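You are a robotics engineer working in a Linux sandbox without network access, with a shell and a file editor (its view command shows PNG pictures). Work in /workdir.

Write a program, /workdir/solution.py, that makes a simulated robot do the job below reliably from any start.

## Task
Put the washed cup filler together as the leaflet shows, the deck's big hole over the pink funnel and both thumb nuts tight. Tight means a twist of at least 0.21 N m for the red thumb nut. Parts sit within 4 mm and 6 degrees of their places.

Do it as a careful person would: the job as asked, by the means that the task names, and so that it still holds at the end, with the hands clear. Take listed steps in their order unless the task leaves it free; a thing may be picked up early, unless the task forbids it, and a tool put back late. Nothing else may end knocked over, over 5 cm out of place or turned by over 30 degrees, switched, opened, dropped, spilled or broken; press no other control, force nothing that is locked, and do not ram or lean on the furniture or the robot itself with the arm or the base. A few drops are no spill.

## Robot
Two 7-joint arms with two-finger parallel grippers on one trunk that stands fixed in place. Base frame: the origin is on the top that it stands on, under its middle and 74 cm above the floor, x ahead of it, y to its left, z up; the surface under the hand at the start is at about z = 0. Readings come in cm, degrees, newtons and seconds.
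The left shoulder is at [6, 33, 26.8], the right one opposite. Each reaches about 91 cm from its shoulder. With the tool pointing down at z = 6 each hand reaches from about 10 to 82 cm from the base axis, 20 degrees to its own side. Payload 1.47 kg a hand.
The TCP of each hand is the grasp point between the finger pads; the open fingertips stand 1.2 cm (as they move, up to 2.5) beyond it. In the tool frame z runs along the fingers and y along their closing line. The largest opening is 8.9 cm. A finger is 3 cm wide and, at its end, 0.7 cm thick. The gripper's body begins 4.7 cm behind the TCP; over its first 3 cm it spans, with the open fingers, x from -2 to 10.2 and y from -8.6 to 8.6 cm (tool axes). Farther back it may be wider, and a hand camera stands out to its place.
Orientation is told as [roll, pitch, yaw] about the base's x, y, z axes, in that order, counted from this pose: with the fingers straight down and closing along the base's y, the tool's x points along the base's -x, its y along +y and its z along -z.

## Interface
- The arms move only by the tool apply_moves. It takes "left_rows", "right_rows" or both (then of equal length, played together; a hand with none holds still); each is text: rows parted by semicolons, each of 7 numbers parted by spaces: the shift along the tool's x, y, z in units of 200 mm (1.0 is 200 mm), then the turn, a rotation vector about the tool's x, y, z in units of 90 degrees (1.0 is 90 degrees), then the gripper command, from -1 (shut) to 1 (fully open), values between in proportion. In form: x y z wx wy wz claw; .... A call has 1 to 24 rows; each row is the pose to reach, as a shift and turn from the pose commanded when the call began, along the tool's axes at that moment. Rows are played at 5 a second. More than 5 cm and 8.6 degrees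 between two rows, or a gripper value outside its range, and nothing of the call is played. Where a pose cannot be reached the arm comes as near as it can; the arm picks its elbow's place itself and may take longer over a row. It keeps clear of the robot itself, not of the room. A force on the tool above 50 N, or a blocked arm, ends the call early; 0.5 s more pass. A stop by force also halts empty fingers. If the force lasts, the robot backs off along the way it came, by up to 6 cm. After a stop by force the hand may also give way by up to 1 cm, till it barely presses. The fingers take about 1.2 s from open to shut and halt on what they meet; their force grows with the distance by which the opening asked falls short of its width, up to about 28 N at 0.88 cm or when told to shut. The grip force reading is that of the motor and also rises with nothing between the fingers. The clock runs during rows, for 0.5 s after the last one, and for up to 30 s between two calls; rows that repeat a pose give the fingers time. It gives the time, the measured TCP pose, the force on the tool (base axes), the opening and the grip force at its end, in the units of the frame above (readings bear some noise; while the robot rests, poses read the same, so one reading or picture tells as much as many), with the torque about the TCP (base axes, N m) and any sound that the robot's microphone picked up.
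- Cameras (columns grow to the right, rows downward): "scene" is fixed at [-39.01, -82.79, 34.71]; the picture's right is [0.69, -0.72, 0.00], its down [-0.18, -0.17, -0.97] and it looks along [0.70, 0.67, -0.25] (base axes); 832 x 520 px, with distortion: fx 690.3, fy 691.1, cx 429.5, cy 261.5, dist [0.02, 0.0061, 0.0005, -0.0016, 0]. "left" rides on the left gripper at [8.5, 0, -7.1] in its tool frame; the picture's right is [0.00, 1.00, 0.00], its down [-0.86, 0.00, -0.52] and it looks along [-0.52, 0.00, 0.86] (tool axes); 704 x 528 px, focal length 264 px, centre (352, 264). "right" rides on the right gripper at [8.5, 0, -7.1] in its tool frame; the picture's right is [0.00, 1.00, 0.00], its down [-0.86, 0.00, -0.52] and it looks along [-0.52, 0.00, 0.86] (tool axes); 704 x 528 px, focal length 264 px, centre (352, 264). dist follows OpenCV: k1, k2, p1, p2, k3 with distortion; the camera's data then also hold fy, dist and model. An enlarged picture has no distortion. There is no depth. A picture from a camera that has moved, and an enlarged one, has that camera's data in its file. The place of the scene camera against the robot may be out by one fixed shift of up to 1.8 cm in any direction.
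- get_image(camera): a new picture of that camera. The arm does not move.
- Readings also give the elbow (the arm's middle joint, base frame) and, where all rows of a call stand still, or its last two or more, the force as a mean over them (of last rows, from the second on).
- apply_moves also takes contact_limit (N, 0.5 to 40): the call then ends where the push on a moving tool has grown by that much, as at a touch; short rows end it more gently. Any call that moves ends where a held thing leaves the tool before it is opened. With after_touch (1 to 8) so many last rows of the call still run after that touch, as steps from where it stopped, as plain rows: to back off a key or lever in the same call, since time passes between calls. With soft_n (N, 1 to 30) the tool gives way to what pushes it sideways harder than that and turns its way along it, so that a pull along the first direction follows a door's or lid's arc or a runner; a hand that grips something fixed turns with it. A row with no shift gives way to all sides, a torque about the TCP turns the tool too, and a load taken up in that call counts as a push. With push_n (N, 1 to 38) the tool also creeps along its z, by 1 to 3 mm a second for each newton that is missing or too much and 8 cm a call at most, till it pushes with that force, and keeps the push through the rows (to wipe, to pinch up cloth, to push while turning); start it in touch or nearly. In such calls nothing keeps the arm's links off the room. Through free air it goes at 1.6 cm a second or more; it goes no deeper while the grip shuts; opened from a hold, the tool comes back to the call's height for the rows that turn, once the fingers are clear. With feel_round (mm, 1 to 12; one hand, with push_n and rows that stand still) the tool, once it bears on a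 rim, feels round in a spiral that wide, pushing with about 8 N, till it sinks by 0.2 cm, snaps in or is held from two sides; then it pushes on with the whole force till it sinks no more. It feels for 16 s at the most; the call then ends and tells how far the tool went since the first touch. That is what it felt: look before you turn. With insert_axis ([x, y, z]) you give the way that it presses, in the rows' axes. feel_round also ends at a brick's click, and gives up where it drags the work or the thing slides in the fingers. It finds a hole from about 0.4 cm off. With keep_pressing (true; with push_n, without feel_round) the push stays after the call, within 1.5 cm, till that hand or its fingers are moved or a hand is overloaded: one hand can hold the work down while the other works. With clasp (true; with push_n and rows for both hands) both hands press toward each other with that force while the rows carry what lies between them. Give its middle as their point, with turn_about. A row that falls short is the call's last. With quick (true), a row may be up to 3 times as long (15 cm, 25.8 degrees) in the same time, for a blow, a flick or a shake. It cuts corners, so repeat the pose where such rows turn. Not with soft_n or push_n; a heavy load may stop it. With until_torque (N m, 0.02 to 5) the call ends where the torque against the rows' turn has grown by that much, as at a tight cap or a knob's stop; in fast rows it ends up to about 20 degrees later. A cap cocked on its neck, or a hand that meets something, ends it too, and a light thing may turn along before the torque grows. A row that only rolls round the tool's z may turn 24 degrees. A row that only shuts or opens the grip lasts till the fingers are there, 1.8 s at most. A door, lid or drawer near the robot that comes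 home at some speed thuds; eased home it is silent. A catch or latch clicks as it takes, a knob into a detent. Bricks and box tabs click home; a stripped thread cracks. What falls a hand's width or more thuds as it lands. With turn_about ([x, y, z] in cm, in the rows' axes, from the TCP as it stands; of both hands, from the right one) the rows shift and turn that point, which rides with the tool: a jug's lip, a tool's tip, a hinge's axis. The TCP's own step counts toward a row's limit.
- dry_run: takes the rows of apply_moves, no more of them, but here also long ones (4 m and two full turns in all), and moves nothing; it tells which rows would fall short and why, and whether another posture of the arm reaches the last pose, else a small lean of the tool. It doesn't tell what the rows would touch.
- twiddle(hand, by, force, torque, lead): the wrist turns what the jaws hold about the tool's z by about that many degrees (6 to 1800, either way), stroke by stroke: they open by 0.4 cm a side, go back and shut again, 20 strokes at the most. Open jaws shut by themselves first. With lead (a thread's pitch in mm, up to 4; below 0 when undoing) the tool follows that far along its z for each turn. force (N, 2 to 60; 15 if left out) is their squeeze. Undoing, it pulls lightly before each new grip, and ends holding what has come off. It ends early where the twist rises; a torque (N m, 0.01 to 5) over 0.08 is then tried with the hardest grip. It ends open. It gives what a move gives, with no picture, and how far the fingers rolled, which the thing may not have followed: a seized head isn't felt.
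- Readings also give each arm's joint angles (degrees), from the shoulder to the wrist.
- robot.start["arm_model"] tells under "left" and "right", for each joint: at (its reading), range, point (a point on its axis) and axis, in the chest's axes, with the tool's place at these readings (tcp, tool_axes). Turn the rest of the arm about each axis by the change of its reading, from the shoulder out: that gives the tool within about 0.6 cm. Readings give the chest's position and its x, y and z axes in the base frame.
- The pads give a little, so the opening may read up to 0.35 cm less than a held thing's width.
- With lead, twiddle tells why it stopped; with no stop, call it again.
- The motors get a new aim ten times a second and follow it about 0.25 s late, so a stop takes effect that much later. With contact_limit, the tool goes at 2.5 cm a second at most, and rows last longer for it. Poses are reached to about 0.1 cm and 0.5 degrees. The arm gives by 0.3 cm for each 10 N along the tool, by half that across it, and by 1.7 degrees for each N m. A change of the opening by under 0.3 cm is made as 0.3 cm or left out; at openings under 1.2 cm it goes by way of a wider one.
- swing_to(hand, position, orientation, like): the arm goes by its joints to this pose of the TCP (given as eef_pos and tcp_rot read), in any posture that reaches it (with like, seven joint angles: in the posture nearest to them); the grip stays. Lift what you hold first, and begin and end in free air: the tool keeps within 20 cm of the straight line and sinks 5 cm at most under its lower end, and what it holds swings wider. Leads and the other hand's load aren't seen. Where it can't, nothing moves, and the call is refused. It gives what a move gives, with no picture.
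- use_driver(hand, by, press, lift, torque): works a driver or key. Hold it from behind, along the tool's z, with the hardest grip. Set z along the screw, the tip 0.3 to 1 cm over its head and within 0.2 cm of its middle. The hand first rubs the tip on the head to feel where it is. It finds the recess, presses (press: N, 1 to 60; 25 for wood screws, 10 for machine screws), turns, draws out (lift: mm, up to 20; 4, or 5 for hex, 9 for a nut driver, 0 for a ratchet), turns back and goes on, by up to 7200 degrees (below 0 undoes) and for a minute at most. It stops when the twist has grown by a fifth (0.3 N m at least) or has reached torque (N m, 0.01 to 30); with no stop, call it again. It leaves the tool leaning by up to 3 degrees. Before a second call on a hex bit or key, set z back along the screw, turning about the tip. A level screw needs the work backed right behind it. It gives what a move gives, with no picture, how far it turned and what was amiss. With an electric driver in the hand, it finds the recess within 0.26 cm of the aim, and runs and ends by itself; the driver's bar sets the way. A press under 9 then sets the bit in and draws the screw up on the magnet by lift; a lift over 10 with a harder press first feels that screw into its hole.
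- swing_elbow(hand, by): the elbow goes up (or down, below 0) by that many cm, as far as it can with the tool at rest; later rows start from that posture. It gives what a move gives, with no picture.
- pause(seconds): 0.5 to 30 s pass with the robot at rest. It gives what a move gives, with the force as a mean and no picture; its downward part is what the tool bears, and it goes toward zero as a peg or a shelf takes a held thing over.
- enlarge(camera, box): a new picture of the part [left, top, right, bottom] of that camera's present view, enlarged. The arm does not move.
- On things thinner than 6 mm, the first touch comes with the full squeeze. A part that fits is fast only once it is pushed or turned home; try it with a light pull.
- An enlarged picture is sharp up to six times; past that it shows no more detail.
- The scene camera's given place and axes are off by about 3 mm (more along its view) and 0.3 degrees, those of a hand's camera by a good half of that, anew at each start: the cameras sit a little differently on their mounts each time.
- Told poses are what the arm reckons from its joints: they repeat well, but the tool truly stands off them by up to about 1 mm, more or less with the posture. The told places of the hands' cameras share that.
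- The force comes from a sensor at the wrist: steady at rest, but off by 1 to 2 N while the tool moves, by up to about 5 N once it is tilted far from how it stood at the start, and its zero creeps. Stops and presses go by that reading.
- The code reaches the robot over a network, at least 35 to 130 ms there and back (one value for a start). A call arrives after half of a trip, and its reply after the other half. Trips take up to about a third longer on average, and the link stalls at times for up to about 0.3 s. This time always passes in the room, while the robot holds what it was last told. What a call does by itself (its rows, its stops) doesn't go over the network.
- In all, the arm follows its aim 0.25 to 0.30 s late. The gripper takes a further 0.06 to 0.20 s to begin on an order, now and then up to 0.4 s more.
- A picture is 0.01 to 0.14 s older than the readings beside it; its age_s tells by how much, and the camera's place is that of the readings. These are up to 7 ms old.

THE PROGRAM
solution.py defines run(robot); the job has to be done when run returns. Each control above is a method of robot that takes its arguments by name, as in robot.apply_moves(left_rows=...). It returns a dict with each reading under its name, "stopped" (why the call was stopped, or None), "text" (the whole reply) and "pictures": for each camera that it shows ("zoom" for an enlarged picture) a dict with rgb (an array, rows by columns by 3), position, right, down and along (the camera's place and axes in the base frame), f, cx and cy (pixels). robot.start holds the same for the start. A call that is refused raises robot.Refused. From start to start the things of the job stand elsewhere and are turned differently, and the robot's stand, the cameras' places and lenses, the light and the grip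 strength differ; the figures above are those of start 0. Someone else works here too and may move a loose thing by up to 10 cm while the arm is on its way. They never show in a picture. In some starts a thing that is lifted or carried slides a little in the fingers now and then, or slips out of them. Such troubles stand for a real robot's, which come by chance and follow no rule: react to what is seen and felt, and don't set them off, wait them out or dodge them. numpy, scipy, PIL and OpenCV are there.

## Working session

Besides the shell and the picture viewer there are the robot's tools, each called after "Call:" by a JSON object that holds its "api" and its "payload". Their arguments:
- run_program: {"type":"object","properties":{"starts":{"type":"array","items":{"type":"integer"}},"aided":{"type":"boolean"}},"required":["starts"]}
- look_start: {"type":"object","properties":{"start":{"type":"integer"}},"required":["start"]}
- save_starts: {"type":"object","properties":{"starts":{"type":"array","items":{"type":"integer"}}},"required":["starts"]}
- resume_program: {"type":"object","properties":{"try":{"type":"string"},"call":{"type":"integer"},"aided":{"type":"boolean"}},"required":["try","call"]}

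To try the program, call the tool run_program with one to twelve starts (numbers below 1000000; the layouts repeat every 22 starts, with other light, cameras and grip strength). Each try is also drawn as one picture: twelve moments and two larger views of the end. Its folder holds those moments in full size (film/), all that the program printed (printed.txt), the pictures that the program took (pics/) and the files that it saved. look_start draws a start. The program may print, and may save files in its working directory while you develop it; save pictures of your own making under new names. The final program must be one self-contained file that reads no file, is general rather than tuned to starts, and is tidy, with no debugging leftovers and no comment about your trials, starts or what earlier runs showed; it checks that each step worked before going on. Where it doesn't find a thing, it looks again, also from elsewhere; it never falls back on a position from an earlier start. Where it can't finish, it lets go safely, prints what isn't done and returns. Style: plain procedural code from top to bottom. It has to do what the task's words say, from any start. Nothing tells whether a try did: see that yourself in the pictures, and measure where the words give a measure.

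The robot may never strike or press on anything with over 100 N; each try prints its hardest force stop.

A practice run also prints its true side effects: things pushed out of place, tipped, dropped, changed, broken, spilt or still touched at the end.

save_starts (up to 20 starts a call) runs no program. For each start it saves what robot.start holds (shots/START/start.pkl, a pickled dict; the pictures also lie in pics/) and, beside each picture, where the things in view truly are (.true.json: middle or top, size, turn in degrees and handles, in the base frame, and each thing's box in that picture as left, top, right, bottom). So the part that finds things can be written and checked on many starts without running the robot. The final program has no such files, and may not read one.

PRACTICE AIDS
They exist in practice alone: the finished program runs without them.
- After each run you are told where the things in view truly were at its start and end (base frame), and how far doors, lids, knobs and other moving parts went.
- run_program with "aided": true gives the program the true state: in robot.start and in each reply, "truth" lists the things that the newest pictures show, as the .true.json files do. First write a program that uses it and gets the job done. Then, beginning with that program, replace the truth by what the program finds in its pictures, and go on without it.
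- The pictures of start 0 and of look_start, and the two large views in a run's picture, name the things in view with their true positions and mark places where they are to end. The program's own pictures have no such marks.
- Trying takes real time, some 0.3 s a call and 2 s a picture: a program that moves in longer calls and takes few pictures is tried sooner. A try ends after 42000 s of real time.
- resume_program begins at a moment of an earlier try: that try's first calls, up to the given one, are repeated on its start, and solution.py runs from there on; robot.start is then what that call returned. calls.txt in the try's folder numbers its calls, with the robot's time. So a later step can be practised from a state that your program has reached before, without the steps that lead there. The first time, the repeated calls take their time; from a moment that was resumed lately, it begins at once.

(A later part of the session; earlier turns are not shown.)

```bash
cd /workdir && cat build.sh && wc -l src/*.py && cat src/00_head.py src/10_shapes.py
```

```text
#!/bin/sh
# dev build: ./build.sh ; final: ./build.sh final
cd /workdir
if [ "$1" = final ]; then cat src/*.py | grep -v '#D$' > solution.py; else cat src/*.py tmp/dev.py > solution.py; [ -n "$1" ] && echo "$1" >> solution.py; fi
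python3 -m py_compile solution.py && wc -l solution.py
   76 src/00_head.py
   66 src/10_shapes.py
  164 src/20_edges.py
  208 src/25_motion.py
  195 src/30_vision.py
  300 src/35_search.py
  183 src/50_plan.py
  475 src/60_job.py
 1667 total
"""Puts the cup filler together. Lengths are in cm, angles in degrees, poses are 4 x 4 matrices."""
import math

import cv2
import numpy as np
from scipy.spatial.transform import Rotation

HANDS = ('left', 'right')
state = {}


class Trouble(Exception):
    """A step did not work as meant."""


class NotFound(Trouble):
    """A part is nowhere to be seen."""


# ---------------------------------------------------------------- poses

def shift(x, y, z):
    pose = np.eye(4)
    pose[:3, 3] = x, y, z
    return pose


def spin(x, y, z):
    """The turn by a rotation vector."""
    pose = np.eye(4)
    pose[:3, :3] = Rotation.from_rotvec([x, y, z], degrees=True).as_matrix()
    return pose


def standing(x, y, z, yaw=0.0):
    return shift(x, y, z) @ spin(0, 0, yaw)


def yaw_of(pose):
    return math.degrees(math.atan2(-pose[0, 1], pose[1, 1]))


def tilt_of(pose):
    return math.degrees(math.acos(np.clip(pose[2, 2], -1, 1)))


def rotation_vector(pose):
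    return Rotation.from_matrix(pose[:3, :3]).as_rotvec(degrees=True)


def wrapped(angle, period=360.0):
    return (angle + period / 2) % period - period / 2


def inverse(pose):
    return np.linalg.inv(pose)


def moved(pose, points):
    return points @ pose[:3, :3].T + pose[:3, 3]


def gap(a, b):
    """The distance and the angle between two poses."""
    return np.linalg.norm(a[:3, 3] - b[:3, 3]), np.linalg.norm(rotation_vector(inverse(a) @ b))


def between(a, b, share):
    pose = a @ spin(*rotation_vector(inverse(a) @ b) * share)
    pose[:3, 3] = a[:3, 3] + (b[:3, 3] - a[:3, 3]) * share
    return pose


DOWN = spin(0, 180, 0)


# ---------------------------------------------------------------- the parts

def profile(*corners):
    """Radius against height, from the bottom up."""
    corners = np.array(corners, float)
    corners[:, 1] += np.arange(len(corners)) * 1e-6
    return corners


def round_piece(x, y, *corners):
    return x, y, profile(*corners)


def on_circle(radius, count):
    return [(radius * math.cos(a), radius * math.sin(a)) for a in np.arange(count) * 2 * np.pi / count]


def shape(solids=(), holes=(), slabs=(), spacing=0.25):
    return dict(solids=list(solids), holes=list(holes), slabs=list(slabs), spacing=spacing)


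RING, RODS = (-5.2, 0.0), [(0.0, 0.0), (10.4, 0.0)]
PINS, CUPS = on_circle(6.2, 3), on_circle(5.2, 6)
PLATE = np.array([(-8.8, -8.5), (12.0, -8.5), (12.0, 8.5), (-8.8, 8.5)])
BRIDGE = np.array([(-6.6, -1.3), (-1.8, -2.8), (1.8, -2.8), (6.6, -1.3),
                   (6.6, 1.3), (1.8, 2.8), (-1.8, 2.8), (-6.6, 1.3)])

SHAPES = {
    'frame': shape(
        [round_piece(*rod, (0.6, 1), (0.6, 17.47), (0.29, 17.5), (0.29, 19.63)) for rod in RODS]
        + [round_piece(*pin, (0.39, 1), (0.39, 2.6), (0.21, 2.8)) for pin in PINS]
        + [round_piece(*RING, (2.56, 8.85), (2.56, 9.4))],
        [round_piece(*RING, (1.78, 8.85), (1.87, 9.4))],
        [(PLATE, profile((0, 0), (0.14, 1)))], spacing=0.4),
    'funnel': shape(
        [round_piece(0, 0, (1.65, 0), (1.65, 2.4), (2.2, 2.4), (2.7, 3.6), (2.7, 5.2))],
        [round_piece(0, 0, (1.51, 0), (1.51, 2.58), (2.49, 3.6), (2.49, 5.2))], spacing=0.35),
    'leg': shape(
        [round_piece(0, 0, (0.9, 0), (0.9, 11.42), (0.82, 11.5), (0.4, 11.5), (0.4, 11.8), (0.22, 12))], spacing=0.2),
    'deck': shape(
        [round_piece(0, 0, (7.9, 0), (7.9, 0.6), (0.97, 0.6), (0.97, 2.5), (0.88, 2.6))],
        [round_piece(0, 0, (0.65, 0), (0.65, 2.6)), round_piece(*RING, (1.89, 0), (1.97, 0.6))]
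        + [round_piece(*pin, (0.5, 0), (0.58, 0.6)) for pin in PINS], spacing=0.4),
    'cup wheel': shape(
        [round_piece(0, 0, (7.9, 0), (7.9, 0.8), (1.5, 0.8), (1.5, 2.02), (1.4, 2.12))],
        [round_piece(0, 0, (1.03, 0), (1.03, 2.12))]
        + [round_piece(*cup, (1.97, 0), (1.97, 0.68), (2.06, 0.8)) for cup in CUPS], spacing=0.5),
    'tube': shape(
        [round_piece(0, 0, (1.78, 0), (1.9, 0.17), (1.9, 0.75), (2.15, 0.75), (2.15, 2.15), (1.9, 2.15),
                     (1.9, 2.73), (1.78, 2.9))],
        [round_piece(0, 0, (1.64, 0), (1.64, 2.9))], spacing=0.35),
    'cover wheel': shape(
        [round_piece(0, 0, (7.9, 0), (7.9, 0.8), (1.4, 0.8), (1.4, 1.9), (1.3, 2))],
        [round_piece(0, 0, (0.66, 0), (0.66, 2))]
        + [round_piece(*cup, (2.05, 0), (2.02, 0.65), (2.16, 0.8)) for cup in CUPS], spacing=0.5),
    'bridge': shape(
        holes=[round_piece(0, 0, (2.03, 0), (2.1, 1))] + [round_piece(x, 0, (0.365, 0), (0.44, 1)) for x in (-5.2, 5.2)],
        slabs=[(BRIDGE, profile((0, 0), (0, 1)))]),
    'nut': shape([round_piece(0, 0, (0.7, 0), (0.7, 0.4), (1.43, 0.4), (1.35, 1.5))],
                 [round_piece(0, 0, (0.33, 0), (0.42, 1.5))], spacing=0.15),
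    'hopper': shape(
        [round_piece(0, 0, (1.95, 0), (1.95, 2.2), (2.57, 2.2), (2.57, 5.25), (5.3, 8.22), (5.3, 9.8))],
        [round_piece(0, 0, (1.77, 0), (1.77, 4.85), (5.08, 8.25), (5.08, 9.8))], spacing=0.5),
}
```

```bash
cd /workdir && cat src/20_edges.py src/25_motion.py
```

```text
# ---------------------------------------------------------------- a part's edges, as a camera sees them

def inside(shape, points, slack=0.012):
    """Which points, given in the shape's own frame, lie within its material."""
    x, y, z = points[..., 0], points[..., 1], points[..., 2]
    filled = np.zeros(x.shape, bool)
    for cx, cy, outline in shape['solids']:
        radius = np.interp(z, outline[:, 1], outline[:, 0], left=0, right=0)
        filled |= np.hypot(x - cx, y - cy) < radius - slack
    for corners, outline in shape['slabs']:
        inset = np.interp(z, outline[:, 1], outline[:, 0], left=np.inf, right=np.inf)
        within = np.ones(x.shape, bool)
        for a, b in zip(corners, np.roll(corners, -1, 0)):
            along = (b - a) / np.linalg.norm(b - a)
            within &= along[0] * (y - a[1]) - along[1] * (x - a[0]) > inset + slack
        filled |= within
    for cx, cy, outline in shape['holes']:
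        radius = np.interp(z, outline[:, 1], outline[:, 0], left=-1, right=-1)
        filled &= np.hypot(x - cx, y - cy) > radius + slack
    return filled


def segment(a, b, spacing):
    """Points along a straight edge, each with the edge's direction."""
    a, b = np.array(a, float), np.array(b, float)
    length = np.linalg.norm(b - a)
    count = max(3, int(length / spacing))
    share = ((np.arange(count) + 0.5) / count)[:, None]
    return np.hstack([a + (b - a) * share, np.tile((b - a) / length, (count, 1))])


def circle(cx, cy, z, radius, spacing):
    """Points round a level circle, each with the edge's direction."""
    angle = np.linspace(0, 2 * np.pi, max(14, int(2 * np.pi * radius / spacing)), endpoint=False)
    cos, sin = np.cos(angle), np.sin(angle)
    return np.stack([cx + radius * cos, cy + radius * sin, z + 0 * cos, -sin, cos, 0 * cos], 1)


def all_edges(shape, eye):
    """Every rim of the shape, and the flanks of its round pieces as seen from the eye."""
    spacing = shape['spacing']
    edges = []
    for cx, cy, outline in shape['solids'] + shape['holes']:
        edges += [circle(cx, cy, z, radius, spacing) for radius, z in outline]
    for cx, cy, outline in shape['solids']:
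        away = math.hypot(eye[0] - cx, eye[1] - cy)
        toward = math.atan2(eye[1] - cy, eye[0] - cx)
        for (r0, z0), (r1, z1) in zip(outline[:-1], outline[1:]):
            at_eye = r0 + (r1 - r0) * (eye[2] - z0) / (z1 - z0)
            if z1 - z0 > 1.0 and abs(at_eye) < 0.9 * away:
                for side in (-1, 1):
                    a = toward + side * math.acos(at_eye / away)
                    edges.append(segment([cx + r0 * math.cos(a), cy + r0 * math.sin(a), z0],
                                         [cx + r1 * math.cos(a), cy + r1 * math.sin(a), z1], spacing))
    for corners, outline in shape['slabs']:
        for inset, z in outline:
            rim = corners - inset * np.sign(corners)
            edges += [segment([*a, z], [*b, z], spacing) for a, b in zip(rim, np.roll(rim, -1, 0))]
    return np.vstack(edges)


def crossing(box, points, eye):
    """From which share of the way to the eye, and up to which, each point's ray runs within the box."""
    with np.errstate(divide='ignore', invalid='ignore'):
        shares = (box[:, None] - points) / (eye - points)
    return np.maximum(np.nanmax(shares.min(0), 1), 0), np.minimum(np.nanmin(shares.max(0), 1), 1)


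def hidden(part, points, eye):
    """Which points the part hides from the eye."""
    back = inverse(part['pose'])
    points, eye = moved(back, points), moved(back, eye)
    first, last = crossing(BOUNDS[part['kind']], points, eye)
    hit = last > first
    if hit.any():
        ray = eye - points[hit]
        length = np.linalg.norm(ray, axis=1)
        steps = np.concatenate([[0.04, 0.08, 0.15, 0.25], np.arange(0.4, ((last - first)[hit] * length).max(), 0.35)])
        shares = first[hit, None] + steps / length[:, None]
        hit[hit] = inside(SHAPES[part['kind']], points[hit, None] + ray[:, None] * shares[..., None]).any(1)
    return hit


def bounds(shape):
    points = all_edges(shape, [0, 0, 0])[:, :3]
    return np.array([points.min(0), points.max(0)])


def outline(shape):
    """Points spread over the shape's rims and flanks."""
    points = np.vstack([all_edges(shape, eye)[:, :3] for eye in ([99, 0, 0], [0, 99, 0])])
    return points[np.unique(np.rint(points / 0.7), axis=0, return_index=True)[1]]


def filling(shape):
    """Points spread through the shape's material."""
    points = np.random.default_rng(0).uniform(*bounds(shape), (3000, 3))
    return points[inside(shape, points, 0.06)][:40]


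BOUNDS, OUTLINES, FILLINGS = ({kind: measure(SHAPES[kind]) for kind in SHAPES} for measure in (bounds, outline, filling))


def rims(part):
    return moved(part['pose'], all_edges(SHAPES[part['kind']], [0, 0, 0])[:, :3])


def underside(part):
    return rims(part)[:, 2].min()


def middle_of(part):
    return moved(part['pose'], BOUNDS[part['kind']].mean(0))


def is_wide(kind):
    return BOUNDS[kind][1, 1] > 5


def fingertip(width):
    """How far the fingertips stand beyond the TCP at that opening."""
    return math.sqrt(5.5 ** 2 - (width / 2 - 0.9) ** 2) - 3.0


def gripper_boxes(width):
    """The gripper at that opening, as boxes in the tool's frame. The last is the camera."""
    tip, half = fingertip(width), width / 2
    boxes = []
    for low, high, out in ((1.2, 0, 0.75), (4, 1.2, 1.5), (5.2, 4, 2.6), (6.4, 5.2, 3.8), (9, 6.4, 5)):
        out = min(half + out, 8.6)
        boxes += [[(-1.5, half, tip - low), (1.5, out, tip - high)], [(-1.5, -out, tip - low), (1.5, -half, tip - high)]]
    boxes += [[(-2, -5.2, -16), (3.6, 5.2, -4.8)], [(-5.7, -3, -12), (-2, 3, -7.7)], [(3.6, -2, -14), (8, 2, -10)],
              [(7.3, -2.5, -12), (10.2, 2.5, -5.5)]]
    return np.array(boxes, float)


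def project(view, points):
    """Pixels and depths of points in the base frame."""
    local = (points - view['camera'][:3, 3]) @ view['camera'][:3, :3]
    depth = np.maximum(local[..., 2], 0.1)
    return view['centre'] + view['f'] * local[..., :2] / depth[..., None], depth


def in_sight(view, points):
    """Which points lie in the picture and are not behind the gripper."""
    pixels = project(view, points)[0]
    seen = ((pixels > 3) & (pixels < np.array(view['rgb'].shape[1::-1]) - 3)).all(1)
    back = inverse(view['tool'])
    for box in gripper_boxes(view['width'])[:-1]:
        first, last = crossing(box, moved(back, points), moved(back, view['camera'][:3, 3]))
        seen &= last < first + 0.02
    return seen


def seen_edges(view, part, others=()):
    """The part's edge points, in its own frame, that the view should show."""
    eye = view['camera'][:3, 3]
    edges = all_edges(SHAPES[part['kind']], moved(inverse(part['pose']), eye))
    edges = edges[in_sight(view, moved(part['pose'], edges[:, :3]))]
    for thing in [part, *others]:
        edges = edges[~hidden(thing, moved(part['pose'], edges[:, :3]), eye)]
    return edges


# ---------------------------------------------------------------- moving the arms

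SIDE = {'left': 1, 'right': -1}
SAFE_HEIGHT = 22.0
TRAVEL_HEIGHT = 24.5
FULL_OPENING = 8.89


def command(name, **arguments):
    state['calls'] = state.get('calls', 0) + 1  #D
    try:
        reply = getattr(state['robot'], name)(**arguments)
    except state['robot'].Refused as refusal:
        raise Trouble('the robot refused a call (%s)' % refusal)
    if 'left_eef_pos' in reply:
        state['readings'] = reply
    if reply.get('heard'): note('   heard', reply['heard'], reply.get('time'))  #D
    return reply


def reading(hand, name):
    return state['readings'][hand + '_' + name]


def tool_pose(hand):
    pose = shift(*reading(hand, 'eef_pos'))
    pose[:3, :3] = Rotation.from_euler('xyz', reading(hand, 'tcp_rot'), degrees=True).as_matrix()
    return pose @ DOWN


def other_hand(hand):
    return HANDS[1 - HANDS.index(hand)]


def bearing(hand, pose):
    """The pose's distance and direction from the shoulder, and how far the wrist is wound there."""
    dx, dy = pose[:2, 3] - state['shoulder'][hand]
    direction = math.degrees(math.atan2(dy, dx))
    return math.hypot(dx, dy), direction, SIDE[hand] * (yaw_of(pose) - direction) % 360


def present_winding(hand):
    by_joint = reading(hand, 'joint angles')[6] + 180
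    return by_joint + wrapped(bearing(hand, state['aim'][hand])[2] - by_joint)


def about_shoulder(hand, distance, direction, height, winding):
    """The upright tool pose with that bearing."""
    turned = standing(*state['shoulder'][hand], height, direction)
    return turned @ standing(distance, 0, 0, SIDE[hand] * winding) @ DOWN


def line(start, end, step=4.0):
    distance, angle = gap(start, end)
    count = max(1, math.ceil(distance / step - 1e-6), math.ceil(angle / 7.81))
    return [between(start, end, (k + 1) / count) for k in range(count)]


def arc(hand, start, end, winding):
    """The way round the shoulder from start to end, which never winds the wrist past its stops."""
    first = np.array([*bearing(hand, start)[:2], start[2, 3], winding])
    distance, direction, end_winding = bearing(hand, end)
    last = np.array([distance, direction, end[2, 3], end_winding])
    leans = [inverse(about_shoulder(hand, *place)) @ pose for place, pose in ((first, start), (last, end))]
    count = 1
    while True:
        shares = np.arange(count + 1) / count
        poses = [about_shoulder(hand, *(first + (last - first) * s)) @ between(*leans, s) for s in shares]
        excess = (np.array([gap(a, b) for a, b in zip(poses, poses[1:])]) / [4.0, 7.8]).max()
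        if excess <= 1:
            return poses[1:]
        count = math.ceil(count * excess)


def raised(pose, rise):
    return shift(0, 0, rise) @ pose


def above(hand, pose, height):
    """The pose, brought up to at least that height, and to where the arm has room and reach there."""
    outward, height = pose[:2, 3] - state['shoulder'][hand], max(height, pose[2, 3])
    distance = np.linalg.norm(outward)
    handy = np.clip(distance, 21, 70.5 - (height / 12) ** 2)
    return shift(*outward * (handy / distance - 1), height - pose[2, 3]) @ pose


def route(hand, start, end, winding, height):
    """The three stretches from start to end: up to the height, across and down."""
    up, over = above(hand, start, height), above(hand, end, height)
    winding += wrapped(bearing(hand, up)[2] - winding)
    return [line(start, up), arc(hand, up, over, winding), line(over, end)]


def rows_for(hand, poses):
    back = inverse(state['aim'][hand])
    claw = np.clip(2 * state['opening'][hand] / FULL_OPENING - 1, -1, 1)
    rows = [[*(back @ pose)[:3, 3] / 20, *rotation_vector(back @ pose) / 90, claw] for pose in poses]
    return {hand + '_rows': '; '.join(' '.join('%.6f' % value for value in row) for row in rows)}


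def nearest_on(way, pose):
    """That pose on the way which lies nearest to the given one."""
    choices = [between(a, b, share) for a, b in zip(way, way[1:]) for share in np.linspace(0, 1, 21)]
    return min(choices, key=lambda choice: math.dist(choice[:3, 3], pose[:3, 3]))


def play(hand, poses, **options):
    """Passes through the poses. Returns why the robot stopped early, if it did."""
    for first in range(0, len(poses), 24):
        some = poses[first:first + 24]
        stopped = command('apply_moves', **rows_for(hand, some), **options)['stopped']
        distance, angle = gap(some[-1], tool_pose(hand))
        if not stopped and (distance > (1 if options else 0.7) or angle > 4):
            stopped = 'out of reach'
        if stopped:
            note('   stopped:', stopped[:100], reading(hand, 'force'), reading(hand, 'eef_pos'))  #D
            on_line = "on the row's line" in stopped
            state['aim'][hand] = nearest_on([state['aim'][hand], *some], tool_pose(hand)) if on_line else tool_pose(hand)
            return stopped
        state['aim'][hand] = some[-1]
    return None


def reckon(hand):
    """In free air, draws the reckoned aim toward the measured pose."""
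    distance, angle = gap(state['aim'][hand], tool_pose(hand))
    if distance > 0.2 or angle > 0.6: note('   reckon', round(distance, 2), round(angle, 2))  #D
    share = 1 if distance > 0.2 or angle > 0.6 else 0.35
    state['aim'][hand] = between(state['aim'][hand], tool_pose(hand), share)


def follow(hand, poses):
    """Passes through poses in free air."""
    stopped = play(hand, poses)
    if stopped:
        raise Trouble('the %s arm did not get where it was sent (%s)' % (hand, stopped))
    reckon(hand)


def move(hand, goal, step=4.0):
    follow(hand, line(state['aim'][hand], goal, step))


def travel(hand, goal, height=TRAVEL_HEIGHT):
    follow(hand, sum(route(hand, state['aim'][hand], goal, present_winding(hand), height), []))


def feel(hand, goal, step, limit=6):
    """Moves straight toward the goal until something is touched. Returns why it stopped early, if it did."""
    return play(hand, line(state['aim'][hand], goal, step), contact_limit=limit)


def in_reach(hand, goals):
    """Whether the arm can travel to each of the goals in turn; each comes with the height for the way there."""
    poses, winding = [state['aim'][hand]], present_winding(hand)
    for goal, height in goals:
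        up, across, down = route(hand, poses[-1], goal, winding, height)
        way = [up[-1], *across[::-1][::len(across) // 4 + 1][::-1], down[-1]] if height else [goal]
        poses += [pose for last, pose in zip([poses[-1], *way], way) if max(gap(last, pose)) > 0.01]
        winding = bearing(hand, across[-1])[2]
    try:
        text = command('dry_run', **rows_for(hand, poses[1:] or poses))['text']
    except Trouble as trouble:
        note('   dry run refused', trouble)  #D
        return False
    if 'every row is in reach' not in text: note('   dry run:', [np.round(bearing(hand, g)).tolist() for g, h in goals], len(poses) - 1, text[:160])  #D
    return 'every row is in reach' in text


def set_opening(hand, width):
    state['opening'][hand] = width
    return play(hand, [state['aim'][hand]])


def untwist(hand):
    """Turns the first and third joints back against each other, at a pose where the upper arm stands upright."""
    direction = bearing(hand, state['aim'][hand])[1]
    travel(hand, about_shoulder(hand, 45, np.clip(direction, -45, 45), 40, np.clip(present_winding(hand), 90, 270)), 30)
    first, _, third, fourth, _, sixth, seventh = reading(hand, 'joint angles')
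    command('swing_to', hand=hand, position=reading(hand, 'eef_pos'), orientation=reading(hand, 'tcp_rot'),
            like=[wrapped(first + third), 0, 0, fourth, 0, sixth, seventh])
    note('   untwisted', third, reading(hand, 'joint angles'), state['readings']['stopped'])  #D
    state['aim'][hand] = tool_pose(hand)


def raise_elbow(hand):
    """Swings the elbow back to the middle, where the wrist has all its room to turn."""
    last = np.inf
    while 15 < abs(reading(hand, 'joint angles')[2]) < last - 4:
        last = abs(reading(hand, 'joint angles')[2])
        command('swing_elbow', hand=hand, by=20)
        reckon(hand)
    if abs(reading(hand, 'joint angles')[2]) > 45:
        untwist(hand)


def park(hand):
    if not state['parked'][hand]:
        travel(hand, about_shoulder(hand, 30, SIDE[hand] * 45, 38, np.clip(present_winding(hand), 70, 290)), 30)
        state['parked'][hand] = True


def clear_way_for(hand):
    park(other_hand(hand))
    state['parked'][hand] = False
    raise_elbow(hand)
```

```bash
cd /workdir && cat src/30_vision.py src/35_search.py
```

```text
# ---------------------------------------------------------------- pictures, and fitting parts to them

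WIDTH, HEIGHT, DIRECTIONS = 704, 528, 12
GREY = (0, 180, 0, 0.27)
COLOURS = {  # hue, its tolerance, least and most saturation
    'frame': GREY, 'deck': GREY, 'cup wheel': GREY, 'bridge': GREY, 'hopper': (0, 180, 0, 0.4),
    'funnel': (-18, 12, 0.45, 1), 'leg': (224, 16, 0.25, 1), 'tube': (20, 10, 0.62, 1),
    'cover wheel': (128, 38, 0.14, 1), 'nut': (2, 9, 0.42, 1), 'table': (30, 9, 0.25, 0.64)}


def camera_pose(picture):
    pose = shift(*picture['position'])
    pose[:3, :3] = np.stack([picture['right'], picture['down'], picture['along']], 1)
    return pose


def make_view(hand, picture, width):
    told = camera_pose(picture)
    soft = cv2.GaussianBlur(np.sqrt(picture['rgb'].astype(np.float32)) * 16, (0, 0), 1.1)
    return dict(rgb=picture['rgb'], f=picture['f'], centre=np.array([picture['cx'], picture['cy']]), width=width,
                told=told, camera=told @ state['camera error'][hand], tool=told @ inverse(state['mount'][hand]),
                slopes=(cv2.Sobel(soft, -1, 1, 0) / 8, cv2.Sobel(soft, -1, 0, 1) / 8))


def look(hand, points=None):
    """The hand camera's whole picture, or that part of it which holds the points, enlarged."""
    box = [0, 0, WIDTH, HEIGHT]
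    if points is not None:
        whole = dict(camera=tool_pose(hand) @ state['mount'][hand], f=state['f'][hand], centre=np.array(box[2:]) / 2)
        pixels = np.clip(project(whole, points)[0], 0, box[2:])
        low, high = pixels.min(0), pixels.max(0)
        size = np.array(box[2:]) * np.clip(((high - low + 16) / box[2:]).max(), 1 / 6, 1)
        corner = np.clip((low + high - size) / 2, 0, box[2:] - size)
        box = [int(value) for value in (*corner, *(corner + size))]
    picture = command('enlarge', camera=hand, box=box)['pictures']['zoom']
    return make_view(hand, picture, reading(hand, 'grip_width'))


def look_at(hand, part, margin=0.8):
    return look(hand, np.vstack([rims(part) + step for step in np.vstack([np.eye(3), -np.eye(3)]) * margin]))


def pixel_values(image, pixels, *layer):
    columns = np.clip(pixels[..., 0].astype(int), 0, image.shape[-1] - 1)
    rows = np.clip(pixels[..., 1].astype(int), 0, image.shape[-2] - 1)
    return image[(*layer, rows, columns)]


def colour_mask(view, kind):
    if 'hsv' not in view:
        view['hsv'] = cv2.cvtColor(cv2.GaussianBlur(view['rgb'].astype(np.float32) / 255, (0, 0), 1), cv2.COLOR_RGB2HSV)
    hue, tolerance, least, most = COLOURS[kind]
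    saturation = view['hsv'][..., 1]
    return (abs(wrapped(view['hsv'][..., 0] - hue)) <= tolerance) & (saturation >= least) & (saturation <= most)


def edge_distances(view):
    """For each direction, the distance of every pixel from the nearest edge that runs across it."""
    if 'distances' not in view:
        strongest = (view['slopes'][0] ** 2 + view['slopes'][1] ** 2).argmax(2)[..., None]
        dx, dy = (np.take_along_axis(slope, strongest, 2)[..., 0] for slope in view['slopes'])
        edges = cv2.Canny((dx * 50).astype(np.int16), (dy * 50).astype(np.int16), 90, 170, L2gradient=True) > 0
        direction = np.arctan2(dy, dx) / np.pi * DIRECTIONS
        view['distances'] = np.stack([
            cv2.distanceTransform(np.uint8(~edges | (abs(wrapped(direction - k, DIRECTIONS)) > 1.2)), cv2.DIST_L2, 3)
            for k in range(DIRECTIONS)])
        view['distances'][:, [0, -1]] = view['distances'][:, :, [0, -1]] = 1e3
    return view['distances']


def placed_many(poses, points):
    return points @ poses[:, :3, :3].transpose(0, 2, 1) + poses[:, None, :3, 3]


def nearness(view, edges, poses, slack):
    """For each pose, how closely the edges then lie on edges of the picture, from 0 to 1."""
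    scores = []
    for some in np.array_split(poses, len(poses) // 2000 + 1):
        pixels, depth = project(view, placed_many(some, edges[:, :3]))
        along = project(view, placed_many(some, edges[:, :3] + 0.05 * edges[:, 3:]))[0] - pixels
        across = np.rint(np.arctan2(along[..., 0], -along[..., 1]) / np.pi * DIRECTIONS).astype(int) % DIRECTIONS
        distance = pixel_values(edge_distances(view), pixels, across)
        scores.append(np.maximum(0, 1 - distance / (1.5 + slack * view['f'] / depth)).mean(1))
    return np.concatenate(scores)


def twisted(axes, twists):
    """The motions, in the base frame, by shifts along the axes and turns about them."""
    twists = np.atleast_2d(twists)
    motions = np.tile(np.eye(4), (len(twists), 1, 1))
    motions[:, :3, :3] = Rotation.from_rotvec(twists[:, 3:], degrees=True).as_matrix()
    motions[:, :3, 3] = twists[:, :3]
    return axes @ motions @ inverse(axes)


def thinned(points, count):
    return points[np.linspace(0, len(points) - 1, min(count, len(points))).astype(int)]


def group_edges(view, parts, others):
    """The edges, in the base frame, that the view should show of the parts."""
    edges = []
    for part in parts:
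        own = seen_edges(view, part, [thing for thing in [*parts, *others] if thing is not part])
        edges.append(np.hstack([moved(part['pose'], own[:, :3]), own[:, 3:] @ part['pose'][:3, :3].T]))
    return np.vstack(edges)


def displaced(motion, parts):
    return [dict(part, pose=motion @ part['pose']) for part in parts]


def sights_of(views, parts, others, count):
    """Each view that should show something of the parts, with up to that many of their edge points."""
    sights = [(view, thinned(group_edges(view, parts, others), count)) for view in views]
    return [(view, edges) for view, edges in sights if len(edges) > 10]


def rough_fit(views, parts, axes, spread, others=()):
    """The motion of the parts, within that spread along and about the axes, that suits the views best."""
    sights, motion, chance = sights_of(views, parts, others, 160), np.eye(4), np.random.default_rng(0)
    for scale in (1, 0.45, 0.2) if sights else ():
        twists = chance.uniform(-1, 1, (1200, 6)) * spread * scale
        twists[0] = 0
        motions, slack = twisted(axes, twists) @ motion, 0.1 + 0.3 * scale * max(spread[:3])
        motion = motions[sum(nearness(view, edges, motions, slack) for view, edges in sights).argmax()]
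    return motion


def edge_planes(view, edges, pose, reach):
    """Seeks each edge point's edge in the picture, within that reach.

    Returns which were found, the normals of the planes through the camera and the found edges, and cm a pixel.
    """
    pixels, depth = project(view, moved(pose, edges[:, :3]))
    along = project(view, moved(pose, edges[:, :3] + 0.01 * edges[:, 3:]))[0] - pixels
    along /= np.linalg.norm(along, axis=1)[:, None] + 1e-12
    across = along[:, ::-1] * [1, -1]
    grain = depth / view['f']
    limit = np.maximum(reach / grain, 1.5)[:, None]
    steps = np.linspace(-1, 1, 2 * int(min(limit.max() * 3, 80)) + 3) * (limit + 0.4)
    x, y = ((pixels[:, k, None] + across[:, k, None] * steps - 0.5).astype(np.float32) for k in (0, 1))
    dx, dy = (cv2.remap(slope, x, y, cv2.INTER_CUBIC) for slope in view['slopes'])
    rise, skew = (np.linalg.norm(dx * way[:, None, :1] + dy * way[:, None, 1:], axis=2) for way in (across, along))
    peaks = (rise > np.roll(rise, 1, 1)) & (rise >= np.roll(rise, -1, 1)) & (rise > 2.2 * skew) & (rise > 2)
    peaks[:, [0, -1]] = False
    best = (peaks * rise / (rise + 4) * np.exp(-1.4 * (steps / limit) ** 2)).argmax(1)
    spots = pixels + across * steps[np.arange(len(best)), best][:, None]
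    rays = np.c_[(spots - view['centre']) / view['f'], np.ones(len(spots))]
    normals = np.cross(rays, np.c_[along, np.zeros(len(along))]) @ view['camera'][:3, :3].T
    return peaks.any(1), normals / (np.linalg.norm(normals, axis=1)[:, None] + 1e-12), grain


def leverage(axes, points, normals):
    """How far a shift along, or a turn about, each of the axes moves each point along its normal."""
    local, normals = moved(inverse(axes), points), normals @ axes[:3, :3]
    return np.hstack([normals, np.radians(np.cross(local, normals))])


def misses(view, edges, pose, reach):
    """The edge points that were found, their normals, their distances from the found edges, and their weights."""
    found, normals, grain = edge_planes(view, edges, pose, reach)
    points, normals = moved(pose, edges[found, :3]), normals[found]
    distances = ((points - view['camera'][:3, 3]) * normals).sum(1)
    blur = np.hypot(0.04, 1.5 * grain[found])
    return points, normals, distances, 1 / (blur ** 2 * (1 + (distances / np.maximum(reach / 2.5, grain[found])) ** 2))


def fine_fit(views, parts, axes, spread, others=(), reaches=(0.4, 0.25, 0.15, 0.08)):
    """The motion that lays the parts' edges on those of the pictures, and the share of edges then found."""
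    sights, motion = sights_of(views, parts, others, 700), np.eye(4)
    if not sights:
        return motion, 0.0
    stiffness, twist = 1 / (np.square(spread) + 1e-10), np.zeros(6)
    for reach in np.repeat(reaches, 2):
        found = [misses(view, edges, motion, reach) for view, edges in sights]
        points, normals, distances, weights = map(np.concatenate, zip(*found))
        lever = leverage(axes, points, normals)
        twist = twist - np.linalg.solve(lever.T @ (lever * weights[:, None]) + np.diag(stiffness),
                                        lever.T @ (weights * distances) + stiffness * twist)
        motion = twisted(axes, twist)[0]
    return motion, np.concatenate([edge_planes(view, edges, motion, 0.06)[0] for view, edges in sights]).mean()


def fit(views, parts, axes, spread, others=()):
    """The better of two fine fits: one from where the parts are thought to be, one after a rough fit."""
    motion, score = fine_fit(views, parts, axes, spread, others)
    rough = rough_fit(views, parts, axes, spread, others)
    fine, other_score = fine_fit(views, displaced(rough, parts), axes, spread, others)
    if other_score > score + 0.02:
        motion, score = fine @ rough, other_score
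    show(views, displaced(motion, parts), others, score, parts)  #D
    return motion, score


# ---------------------------------------------------------------- finding the parts

COUNTS = {'frame': 1, 'cup wheel': 1, 'cover wheel': 1, 'deck': 1, 'funnel': 1, 'leg': 3, 'tube': 6, 'nut': 2,
          'hopper': 1, 'bridge': 1}
PERIODS = {'frame': 360, 'deck': 360, 'cup wheel': 60, 'cover wheel': 60, 'bridge': 180}
FALLEN_TILTS = {'leg': [90], 'tube': [90], 'nut': [90, 180], 'funnel': [74, 180], 'hopper': [68]}
TURNING = ('cup wheel', 'tube', 'cover wheel')
RACK_HEIGHT = 1.2
GOOD_FIT = 0.6
WORK_AREA = (0, -90, 72, 50)
TABLE_CELLS = np.mgrid[-10:90, -100:70, 0:1].transpose(1, 2, 3, 0)[:, :, 0].astype(float)
LOOKOUTS = [  # hand, distance from the shoulder, direction outward, winding of the wrist
    ('right', 40, 0, 170), ('left', 40, -25, 170), ('left', 28, -30, 45), ('right', 28, 0, 45),
    ('right', 36, 45, 120), ('right', 42, -35, 100), ('left', 36, 10, 120), ('left', 44, -50, 240)]


def the(kind):
    return next(part for part in state['parts'] if part['kind'] == kind)


def assembly():
    return [part for part in state['parts'] if part['seated']]


def loose_parts(kind=None):
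    return [part for part in state['parts'] if not part['seated'] and kind in (None, part['kind'])]


def other_parts(*these):
    return [part for part in state['parts'] if not any(part is this for this in these)]


def missing(kind):
    return COUNTS[kind] - sum(part['kind'] == kind for part in state['parts'])


def lose(part):
    """Notes that the part is no longer where it was thought to be."""
    state['lost'].append(part)
    if part['kind'] == 'frame':
        state['frame lost'] = True
    else:
        state['parts'] = other_parts(part)


def around(spot, reach):
    return (*spot - reach, *spot + reach)


def resting(kind, tilt, level):
    """The part's pose when it rests at that tilt on that level, with its middle over the origin."""
    points = rims(dict(kind=kind, pose=spin(0, tilt, 0)))
    return shift(-(points[:, 0].min() + points[:, 0].max()) / 2, 0, level - points[:, 2].min()) @ spin(0, tilt, 0)


def colour_share(view, kind, poses):
    return pixel_values(colour_mask(view, kind), project(view, placed_many(poses, FILLINGS[kind]))[0]).mean(1)


def spread_over(poses, places):
    spread = np.tile(poses, (len(places), 1, 1))
    spread[:, :3, 3] += np.repeat(places, len(poses), 0)
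    return spread


def candidates(view, kind, area, tilt=0, level=0):
    """Where in the area (x and y from, x and y to) the view may show such a part, and how likely that is."""
    rest, eye = resting(kind, tilt, level), np.array([0, 0.1, 60])
    period = 360 if tilt % 180 else PERIODS.get(kind, 1)
    length = np.ptp(BOUNDS[kind], axis=0)[2 if tilt % 180 else 0]
    step = np.clip(length / 20, 0.3, 0.9)
    grid = np.mgrid[area[0]:area[2]:step, area[1]:area[3]:step, 0:1].reshape(3, -1).T
    grid = grid[in_sight(view, grid + [0, 0, level + 1])]
    places = grid[colour_share(view, kind, spread_over(rest[None], grid)) > (0.1 if tilt == 90 else 0.35)]
    poses = spread_over(np.array([spin(0, 0, yaw) @ rest for yaw in np.arange(0, period, 7.5)]), places)
    shares = np.concatenate([colour_share(view, kind, some) for some in np.array_split(poses, len(poses) // 5000 + 1)])
    poses, shares = poses[shares > 0.45], shares[shares > 0.45]
    edges = all_edges(SHAPES[kind], moved(inverse(rest), eye))
    edges = thinned(edges[~hidden(dict(kind=kind, pose=rest), moved(rest, edges[:, :3]), eye)], 90)
    scores = nearness(view, edges, poses, step) * np.sqrt(shares)
    middles, found = placed_many(poses, BOUNDS[kind].mean(0)[None])[:, 0], []
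    while len(found) < COUNTS[kind] + 3 and scores.max(initial=0) > 0.27:
        best = scores.argmax()
        found.append((scores[best], dict(kind=kind, pose=poses[best], seated=kind == 'frame', stray=False, aside=False, tried=[])))
        scores[np.linalg.norm(middles - middles[best], axis=1) < (0.5 * length if tilt % 180 else 1.2 * BOUNDS[kind][1, 1])] = 0
    return [(score, part) for score, part in found if in_sight(view, moved(part['pose'], FILLINGS[kind])).mean() > 0.8]


def refit(views, part, spread):
    """The part as the views show it near where it is thought to stand, and how well that fits."""
    turn = 8 if part['kind'] in PERIODS or 5 < tilt_of(part['pose']) < 175 else 0
    motion, score = fit(views, [part], shift(*middle_of(part)), [spread, spread, 0, 0, 0, turn], other_parts(part))
    return dict(part, pose=motion @ part['pose']), score


def place_is_taken(part):
    """Whether the part would stand on the same spot as a known one."""
    return any(math.dist(middle_of(part)[:2], middle_of(known)[:2])
               < max(BOUNDS[part['kind']][1, 1], BOUNDS[known['kind']][1, 1]) for known in state['parts'])


def room_is_taken(part):
    """Whether the part would fill the same room as a known one."""
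    for known in state['parts']:
        within = inside(SHAPES[known['kind']], moved(inverse(known['pose']) @ part['pose'], FILLINGS[part['kind']]))
        near = math.dist(middle_of(part), middle_of(known)) < 1.7
        if within.mean() > 0.35 or near and (known['kind'] == part['kind'] or is_wide(part['kind'])):
            return True
    return False


def search_laid_out(hand, view):
    """Adds to the known parts the missing ones that the view shows standing as they were laid out."""
    for kind in COUNTS:
        level = RACK_HEIGHT if kind == 'leg' else 0
        for likelihood, part in candidates(view, kind, WORK_AREA, 0, level) if missing(kind) else []:
            if missing(kind) and not place_is_taken(part):
                part, score = refit([look_at(hand, part)], part, 0.8)
                note('  ', kind, np.round(part['pose'][:2, 3], 1), 'likely %.2f fit %.2f' % (likelihood, score))  #D
                if score > GOOD_FIT and not place_is_taken(part):
                    state['parts'].append(part)


def in_the_open(view, part, others):
    """Which points within the part the view should show, were it not for the part itself."""
    points, eye = moved(part['pose'], FILLINGS[part['kind']]), view['camera'][:3, 3]
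    return in_sight(view, points) & ~np.any([hidden(thing, points, eye) for thing in others], 0)


def shows_colour(view, part):
    """Whether much of the part would be in the open, and the view has its colour there."""
    shown = moved(part['pose'], FILLINGS[part['kind']])[in_the_open(view, part, state['parts'])]
    return len(shown) > 15 and pixel_values(colour_mask(view, part['kind']), project(view, shown)[0]).mean() > 0.6


def stray_candidates(view, kind, area):
    """The likeliest poses of a part that may lie in any way, on the table or on the assembly."""
    floors = [(area, 0.4)] + [(around(middle_of(part)[:2], 9), part['pose'][2, 3] + 0.8)
                              for part in assembly()[1:] if is_wide(part['kind']) or part['kind'] == 'bridge'][-2:]
    found = [(likelihood, part) for area, level in floors for tilt in [0] + FALLEN_TILTS.get(kind, [])
             for likelihood, part in candidates(view, kind, area, tilt, level)
             if not room_is_taken(part) and in_the_open(view, part, state['parts']).mean() > 0.3]
    found.sort(key=lambda entry: -entry[0])
    for likelihood, part in found[:5]: note('   hope', kind, np.round(middle_of(part), 1), round(tilt_of(part['pose'])), 'likely %.2f' % likelihood)  #D
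    last_known = [part for part in state['lost'] if part['kind'] == kind and underside(part) < SAFE_HEIGHT - 1.5]
    return [part for _, part in found[:3 + missing(kind)]] + last_known[-1:]


def fit_freely(views, part):
    """The part as two views show it, at whatever height and tilt, and how well that fits."""
    for spread in ([0.7, 0.7, 2.5, 16, 16, 16], [0.25, 0.25, 0.8, 6, 6, 6]):
        axes = views[0]['camera'].copy()
        axes[:3, 3] = middle_of(part)
        motion, score = fit(views, [part], axes, spread, state['parts'])
        part = dict(part, pose=motion @ part['pose'])
    return part, score * all(shows_colour(view, part) for view in views)


def peg_shown(views, leg):
    """The share of the edges of the peg, on the leg's top end, that the views show."""
    pegs = [(view, edges[edges[:, 2] > 11.6]) for view in views for edges in [seen_edges(view, leg, state['parts'])]]
    return sum(edge_planes(view, edges, leg['pose'], 0.12)[0].mean() for view, edges in pegs if len(edges)) / len(views)


def squared_up(part):
    """The part, with a round one rolled so that its y axis is level, and a nearly upright one set upright."""
    pose, tilt = part['pose'], tilt_of(part['pose'])
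    if tilt < 3:
        x, y, z = middle_of(part) - [0, 0, BOUNDS[part['kind']][:, 2].mean()]
        pose = standing(x, y, z if z > 0.3 else 0, yaw_of(pose))
    elif part['kind'] not in PERIODS:
        pose = standing(*pose[:3, 3], math.degrees(math.atan2(pose[1, 2], pose[0, 2]))) @ spin(0, tilt, 0)
    return dict(part, pose=pose, stray=tilt >= 3 or pose[2, 3] != 0)


def search_strays(hand, view, area):
    """Adds to the known parts the missing ones that lie in the area in any way. Looks at each from two places."""
    hopes = [(part, look_at(hand, part, 1.5))
             for kind in COUNTS if missing(kind) for part in stray_candidates(view, kind, area)]
    if not hopes:
        return
    distance, direction, winding = bearing(hand, state['aim'][hand])
    aside = SIDE[hand] * math.degrees(15 / distance)
    travel(hand, about_shoulder(hand, distance, direction + aside, state['aim'][hand][2, 3], winding))
    fits = []
    for part, first in hopes:
        views = [first, look_at(hand, part, 2.5)]
        fits.append(fit_freely(views, part))
        if part['kind'] == 'leg' and fits[-1][1] and tilt_of(fits[-1][0]['pose']) > 20:
            end_for_end = dict(part, pose=fits[-1][0]['pose'] @ shift(0, 0, 11.5) @ spin(0, 180, 0))
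            fits[-1] = max(fits[-1], fit_freely(views, end_for_end), key=lambda entry: peg_shown(views, entry[0]) + entry[1])
    for part, score in sorted(fits, key=lambda entry: -entry[1]):
        note('   stray', part['kind'], np.round(part['pose'][:3, 3], 2), 'tilt %.1f fit %.2f' % (tilt_of(part['pose']), score), room_is_taken(part))  #D
        if score > GOOD_FIT + 0.05 and missing(part['kind']) and not room_is_taken(part):
            state['parts'].append(squared_up(part))


def search_frame(hand, view):
    """Finds the frame again, with all that is on it, after it has been moved."""
    frame = the('frame')
    for likelihood, found in candidates(view, 'frame', around(middle_of(frame)[:2], 16)):
        jump = found['pose'] @ inverse(frame['pose'])
        motion, score = fit([look_at(hand, found)], displaced(jump, assembly()), found['pose'], [0.8, 0.8, 0, 0, 0, 8])
        note('   frame', np.round((motion @ found['pose'])[:3, 3], 1), 'likely %.2f fit %.2f' % (likelihood, score))  #D
        if score > GOOD_FIT - 0.05:
            for part in assembly():
                part['pose'] = motion @ jump @ part['pose']
            state['frame lost'] = False
            return


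def bare_table(view):
    """Which cells of the table the view shows to be bare."""
    cells = TABLE_CELLS.reshape(-1, 3)
    bare = in_sight(view, cells) & pixel_values(colour_mask(view, 'table'), project(view, cells)[0])
    return bare.reshape(TABLE_CELLS.shape[:2])


def lookouts_over(spot):
    """Lookouts above the spot, with the camera turned to different sides."""
    hand = min(HANDS, key=lambda hand: abs(math.dist(spot, state['shoulder'][hand]) - 35))
    distance, direction, _ = bearing(hand, shift(*spot, 0))
    direction = np.clip(SIDE[hand] * direction - 8, -70, 90)
    return [(hand, np.clip(distance, 25, 54), direction, winding) for winding in (170, 70, 280)]


def look_from(hand, distance, direction, winding):
    clear_way_for(hand)
    state['opening'][hand] = FULL_OPENING
    travel(hand, about_shoulder(hand, distance, SIDE[hand] * direction, 42, winding), 30)
    view = look(hand)
    state['harmless'] |= bare_table(view)
    return view


def is_wanted(kind):
    return missing(kind) > 0 or kind == 'frame' and state['frame lost']


def all_found():
    return not any(map(is_wanted, COUNTS))


def survey():
    """Looks over the table from one place after another until all parts are known."""
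    lost = [part for part in state['lost'] if is_wanted(part['kind'])]
    spot = middle_of(lost[-1])[:2] if lost else None
    near, round_ = [] if spot is None else lookouts_over(spot), state['surveys']
    state['surveys'], state['surveyed for'] = round_ + 1, len(state['lost'])
    for count, (hand, distance, direction, winding) in enumerate(near + LOOKOUTS):
        if all_found() and (round_ or count >= 2):
            break
        try:
            view = look_from(hand, distance, direction - 6 * (round_ % 3), winding + 12 * (round_ % 3))
            if state['frame lost']:
                search_frame(hand, view)
            if near or round_ % 2 and not missing('frame'):
                search_strays(hand, view, around(spot, 25) if count < len(near) else WORK_AREA)
            else:
                search_laid_out(hand, view)
        except Trouble as trouble:
            print('While looking round, %s.' % trouble)
    for part in state['parts']:
        margin = BOUNDS[part['kind']][1, 0] + 2 + BOUNDS[part['kind']][1, 2] / 3
        state['harmless'] |= np.linalg.norm(TABLE_CELLS[..., :2] - middle_of(part)[:2], axis=2) < margin


def calibrate(hand):
    """Finds how the hand's camera really sits, from views of the frame taken from several sides."""
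    frame, views = the('frame'), []
    middle = frame['pose'] @ shift(2, 0, 29)
    for winding, aside in ((60, 11), (125, -11), (190, 0)):
        facing = about_shoulder(hand, *bearing(hand, middle)[:2], 29, winding)
        distance, direction, _ = bearing(hand, facing @ shift(6, SIDE[hand] * aside, 0))
        travel(hand, about_shoulder(hand, np.clip(distance, 22, 60), direction, 29, winding))
        views.append(look_at(hand, frame, 1.0))
    first = rough_fit(views[:1], [frame], frame['pose'], [0.8, 0.8, 0, 0, 0, 2], other_parts(frame)) @ frame['pose']
    sights = [(view, seen_edges(view, dict(frame, pose=first), other_parts(frame))) for view in views]
    stiffness, unknown = 1 / np.square([0.3, 0.3, 0.3, 0.4, 0.4, 0.4, 2, 2, 1e-4, 1e-4, 1e-4, 4]), np.zeros(12)
    for reach in np.repeat((0.7, 0.45, 0.3, 0.15, 0.08), 3):
        error, pose = twisted(np.eye(4), unknown[:6])[0], first @ twisted(np.eye(4), unknown[6:])[0]
        normal, right = np.diag(stiffness), stiffness * unknown
        for view, edges in sights:
            view['camera'] = view['told'] @ error
            points, normals, distances, weights = misses(view, edges, pose, reach)
            lever = np.hstack([-leverage(view['camera'], points, normals), leverage(pose, points, normals)])
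            normal, right = normal + lever.T @ (lever * weights[:, None]), right + lever.T @ (weights * distances)
        unknown = unknown - np.linalg.solve(normal, right)
    score = min(edge_planes(view, edges, pose, 0.06)[0].mean() for view, edges in sights if len(edges))
    note('calibrated', hand, np.round(unknown[:6], 2), np.round(pose[:2, 3], 2), round(yaw_of(pose), 2), 'score %.2f' % score)  #D
    show(views, [dict(frame, pose=pose)], other_parts(frame), score)  #D
    if score < GOOD_FIT - 0.1:
        lose(frame)
        raise Trouble('the frame is not where it was seen')
    motion = pose @ inverse(frame['pose'])
    for part in assembly():
        part['pose'] = motion @ part['pose']
    state['camera error'][hand], state['calibrated'][hand] = error, True
```

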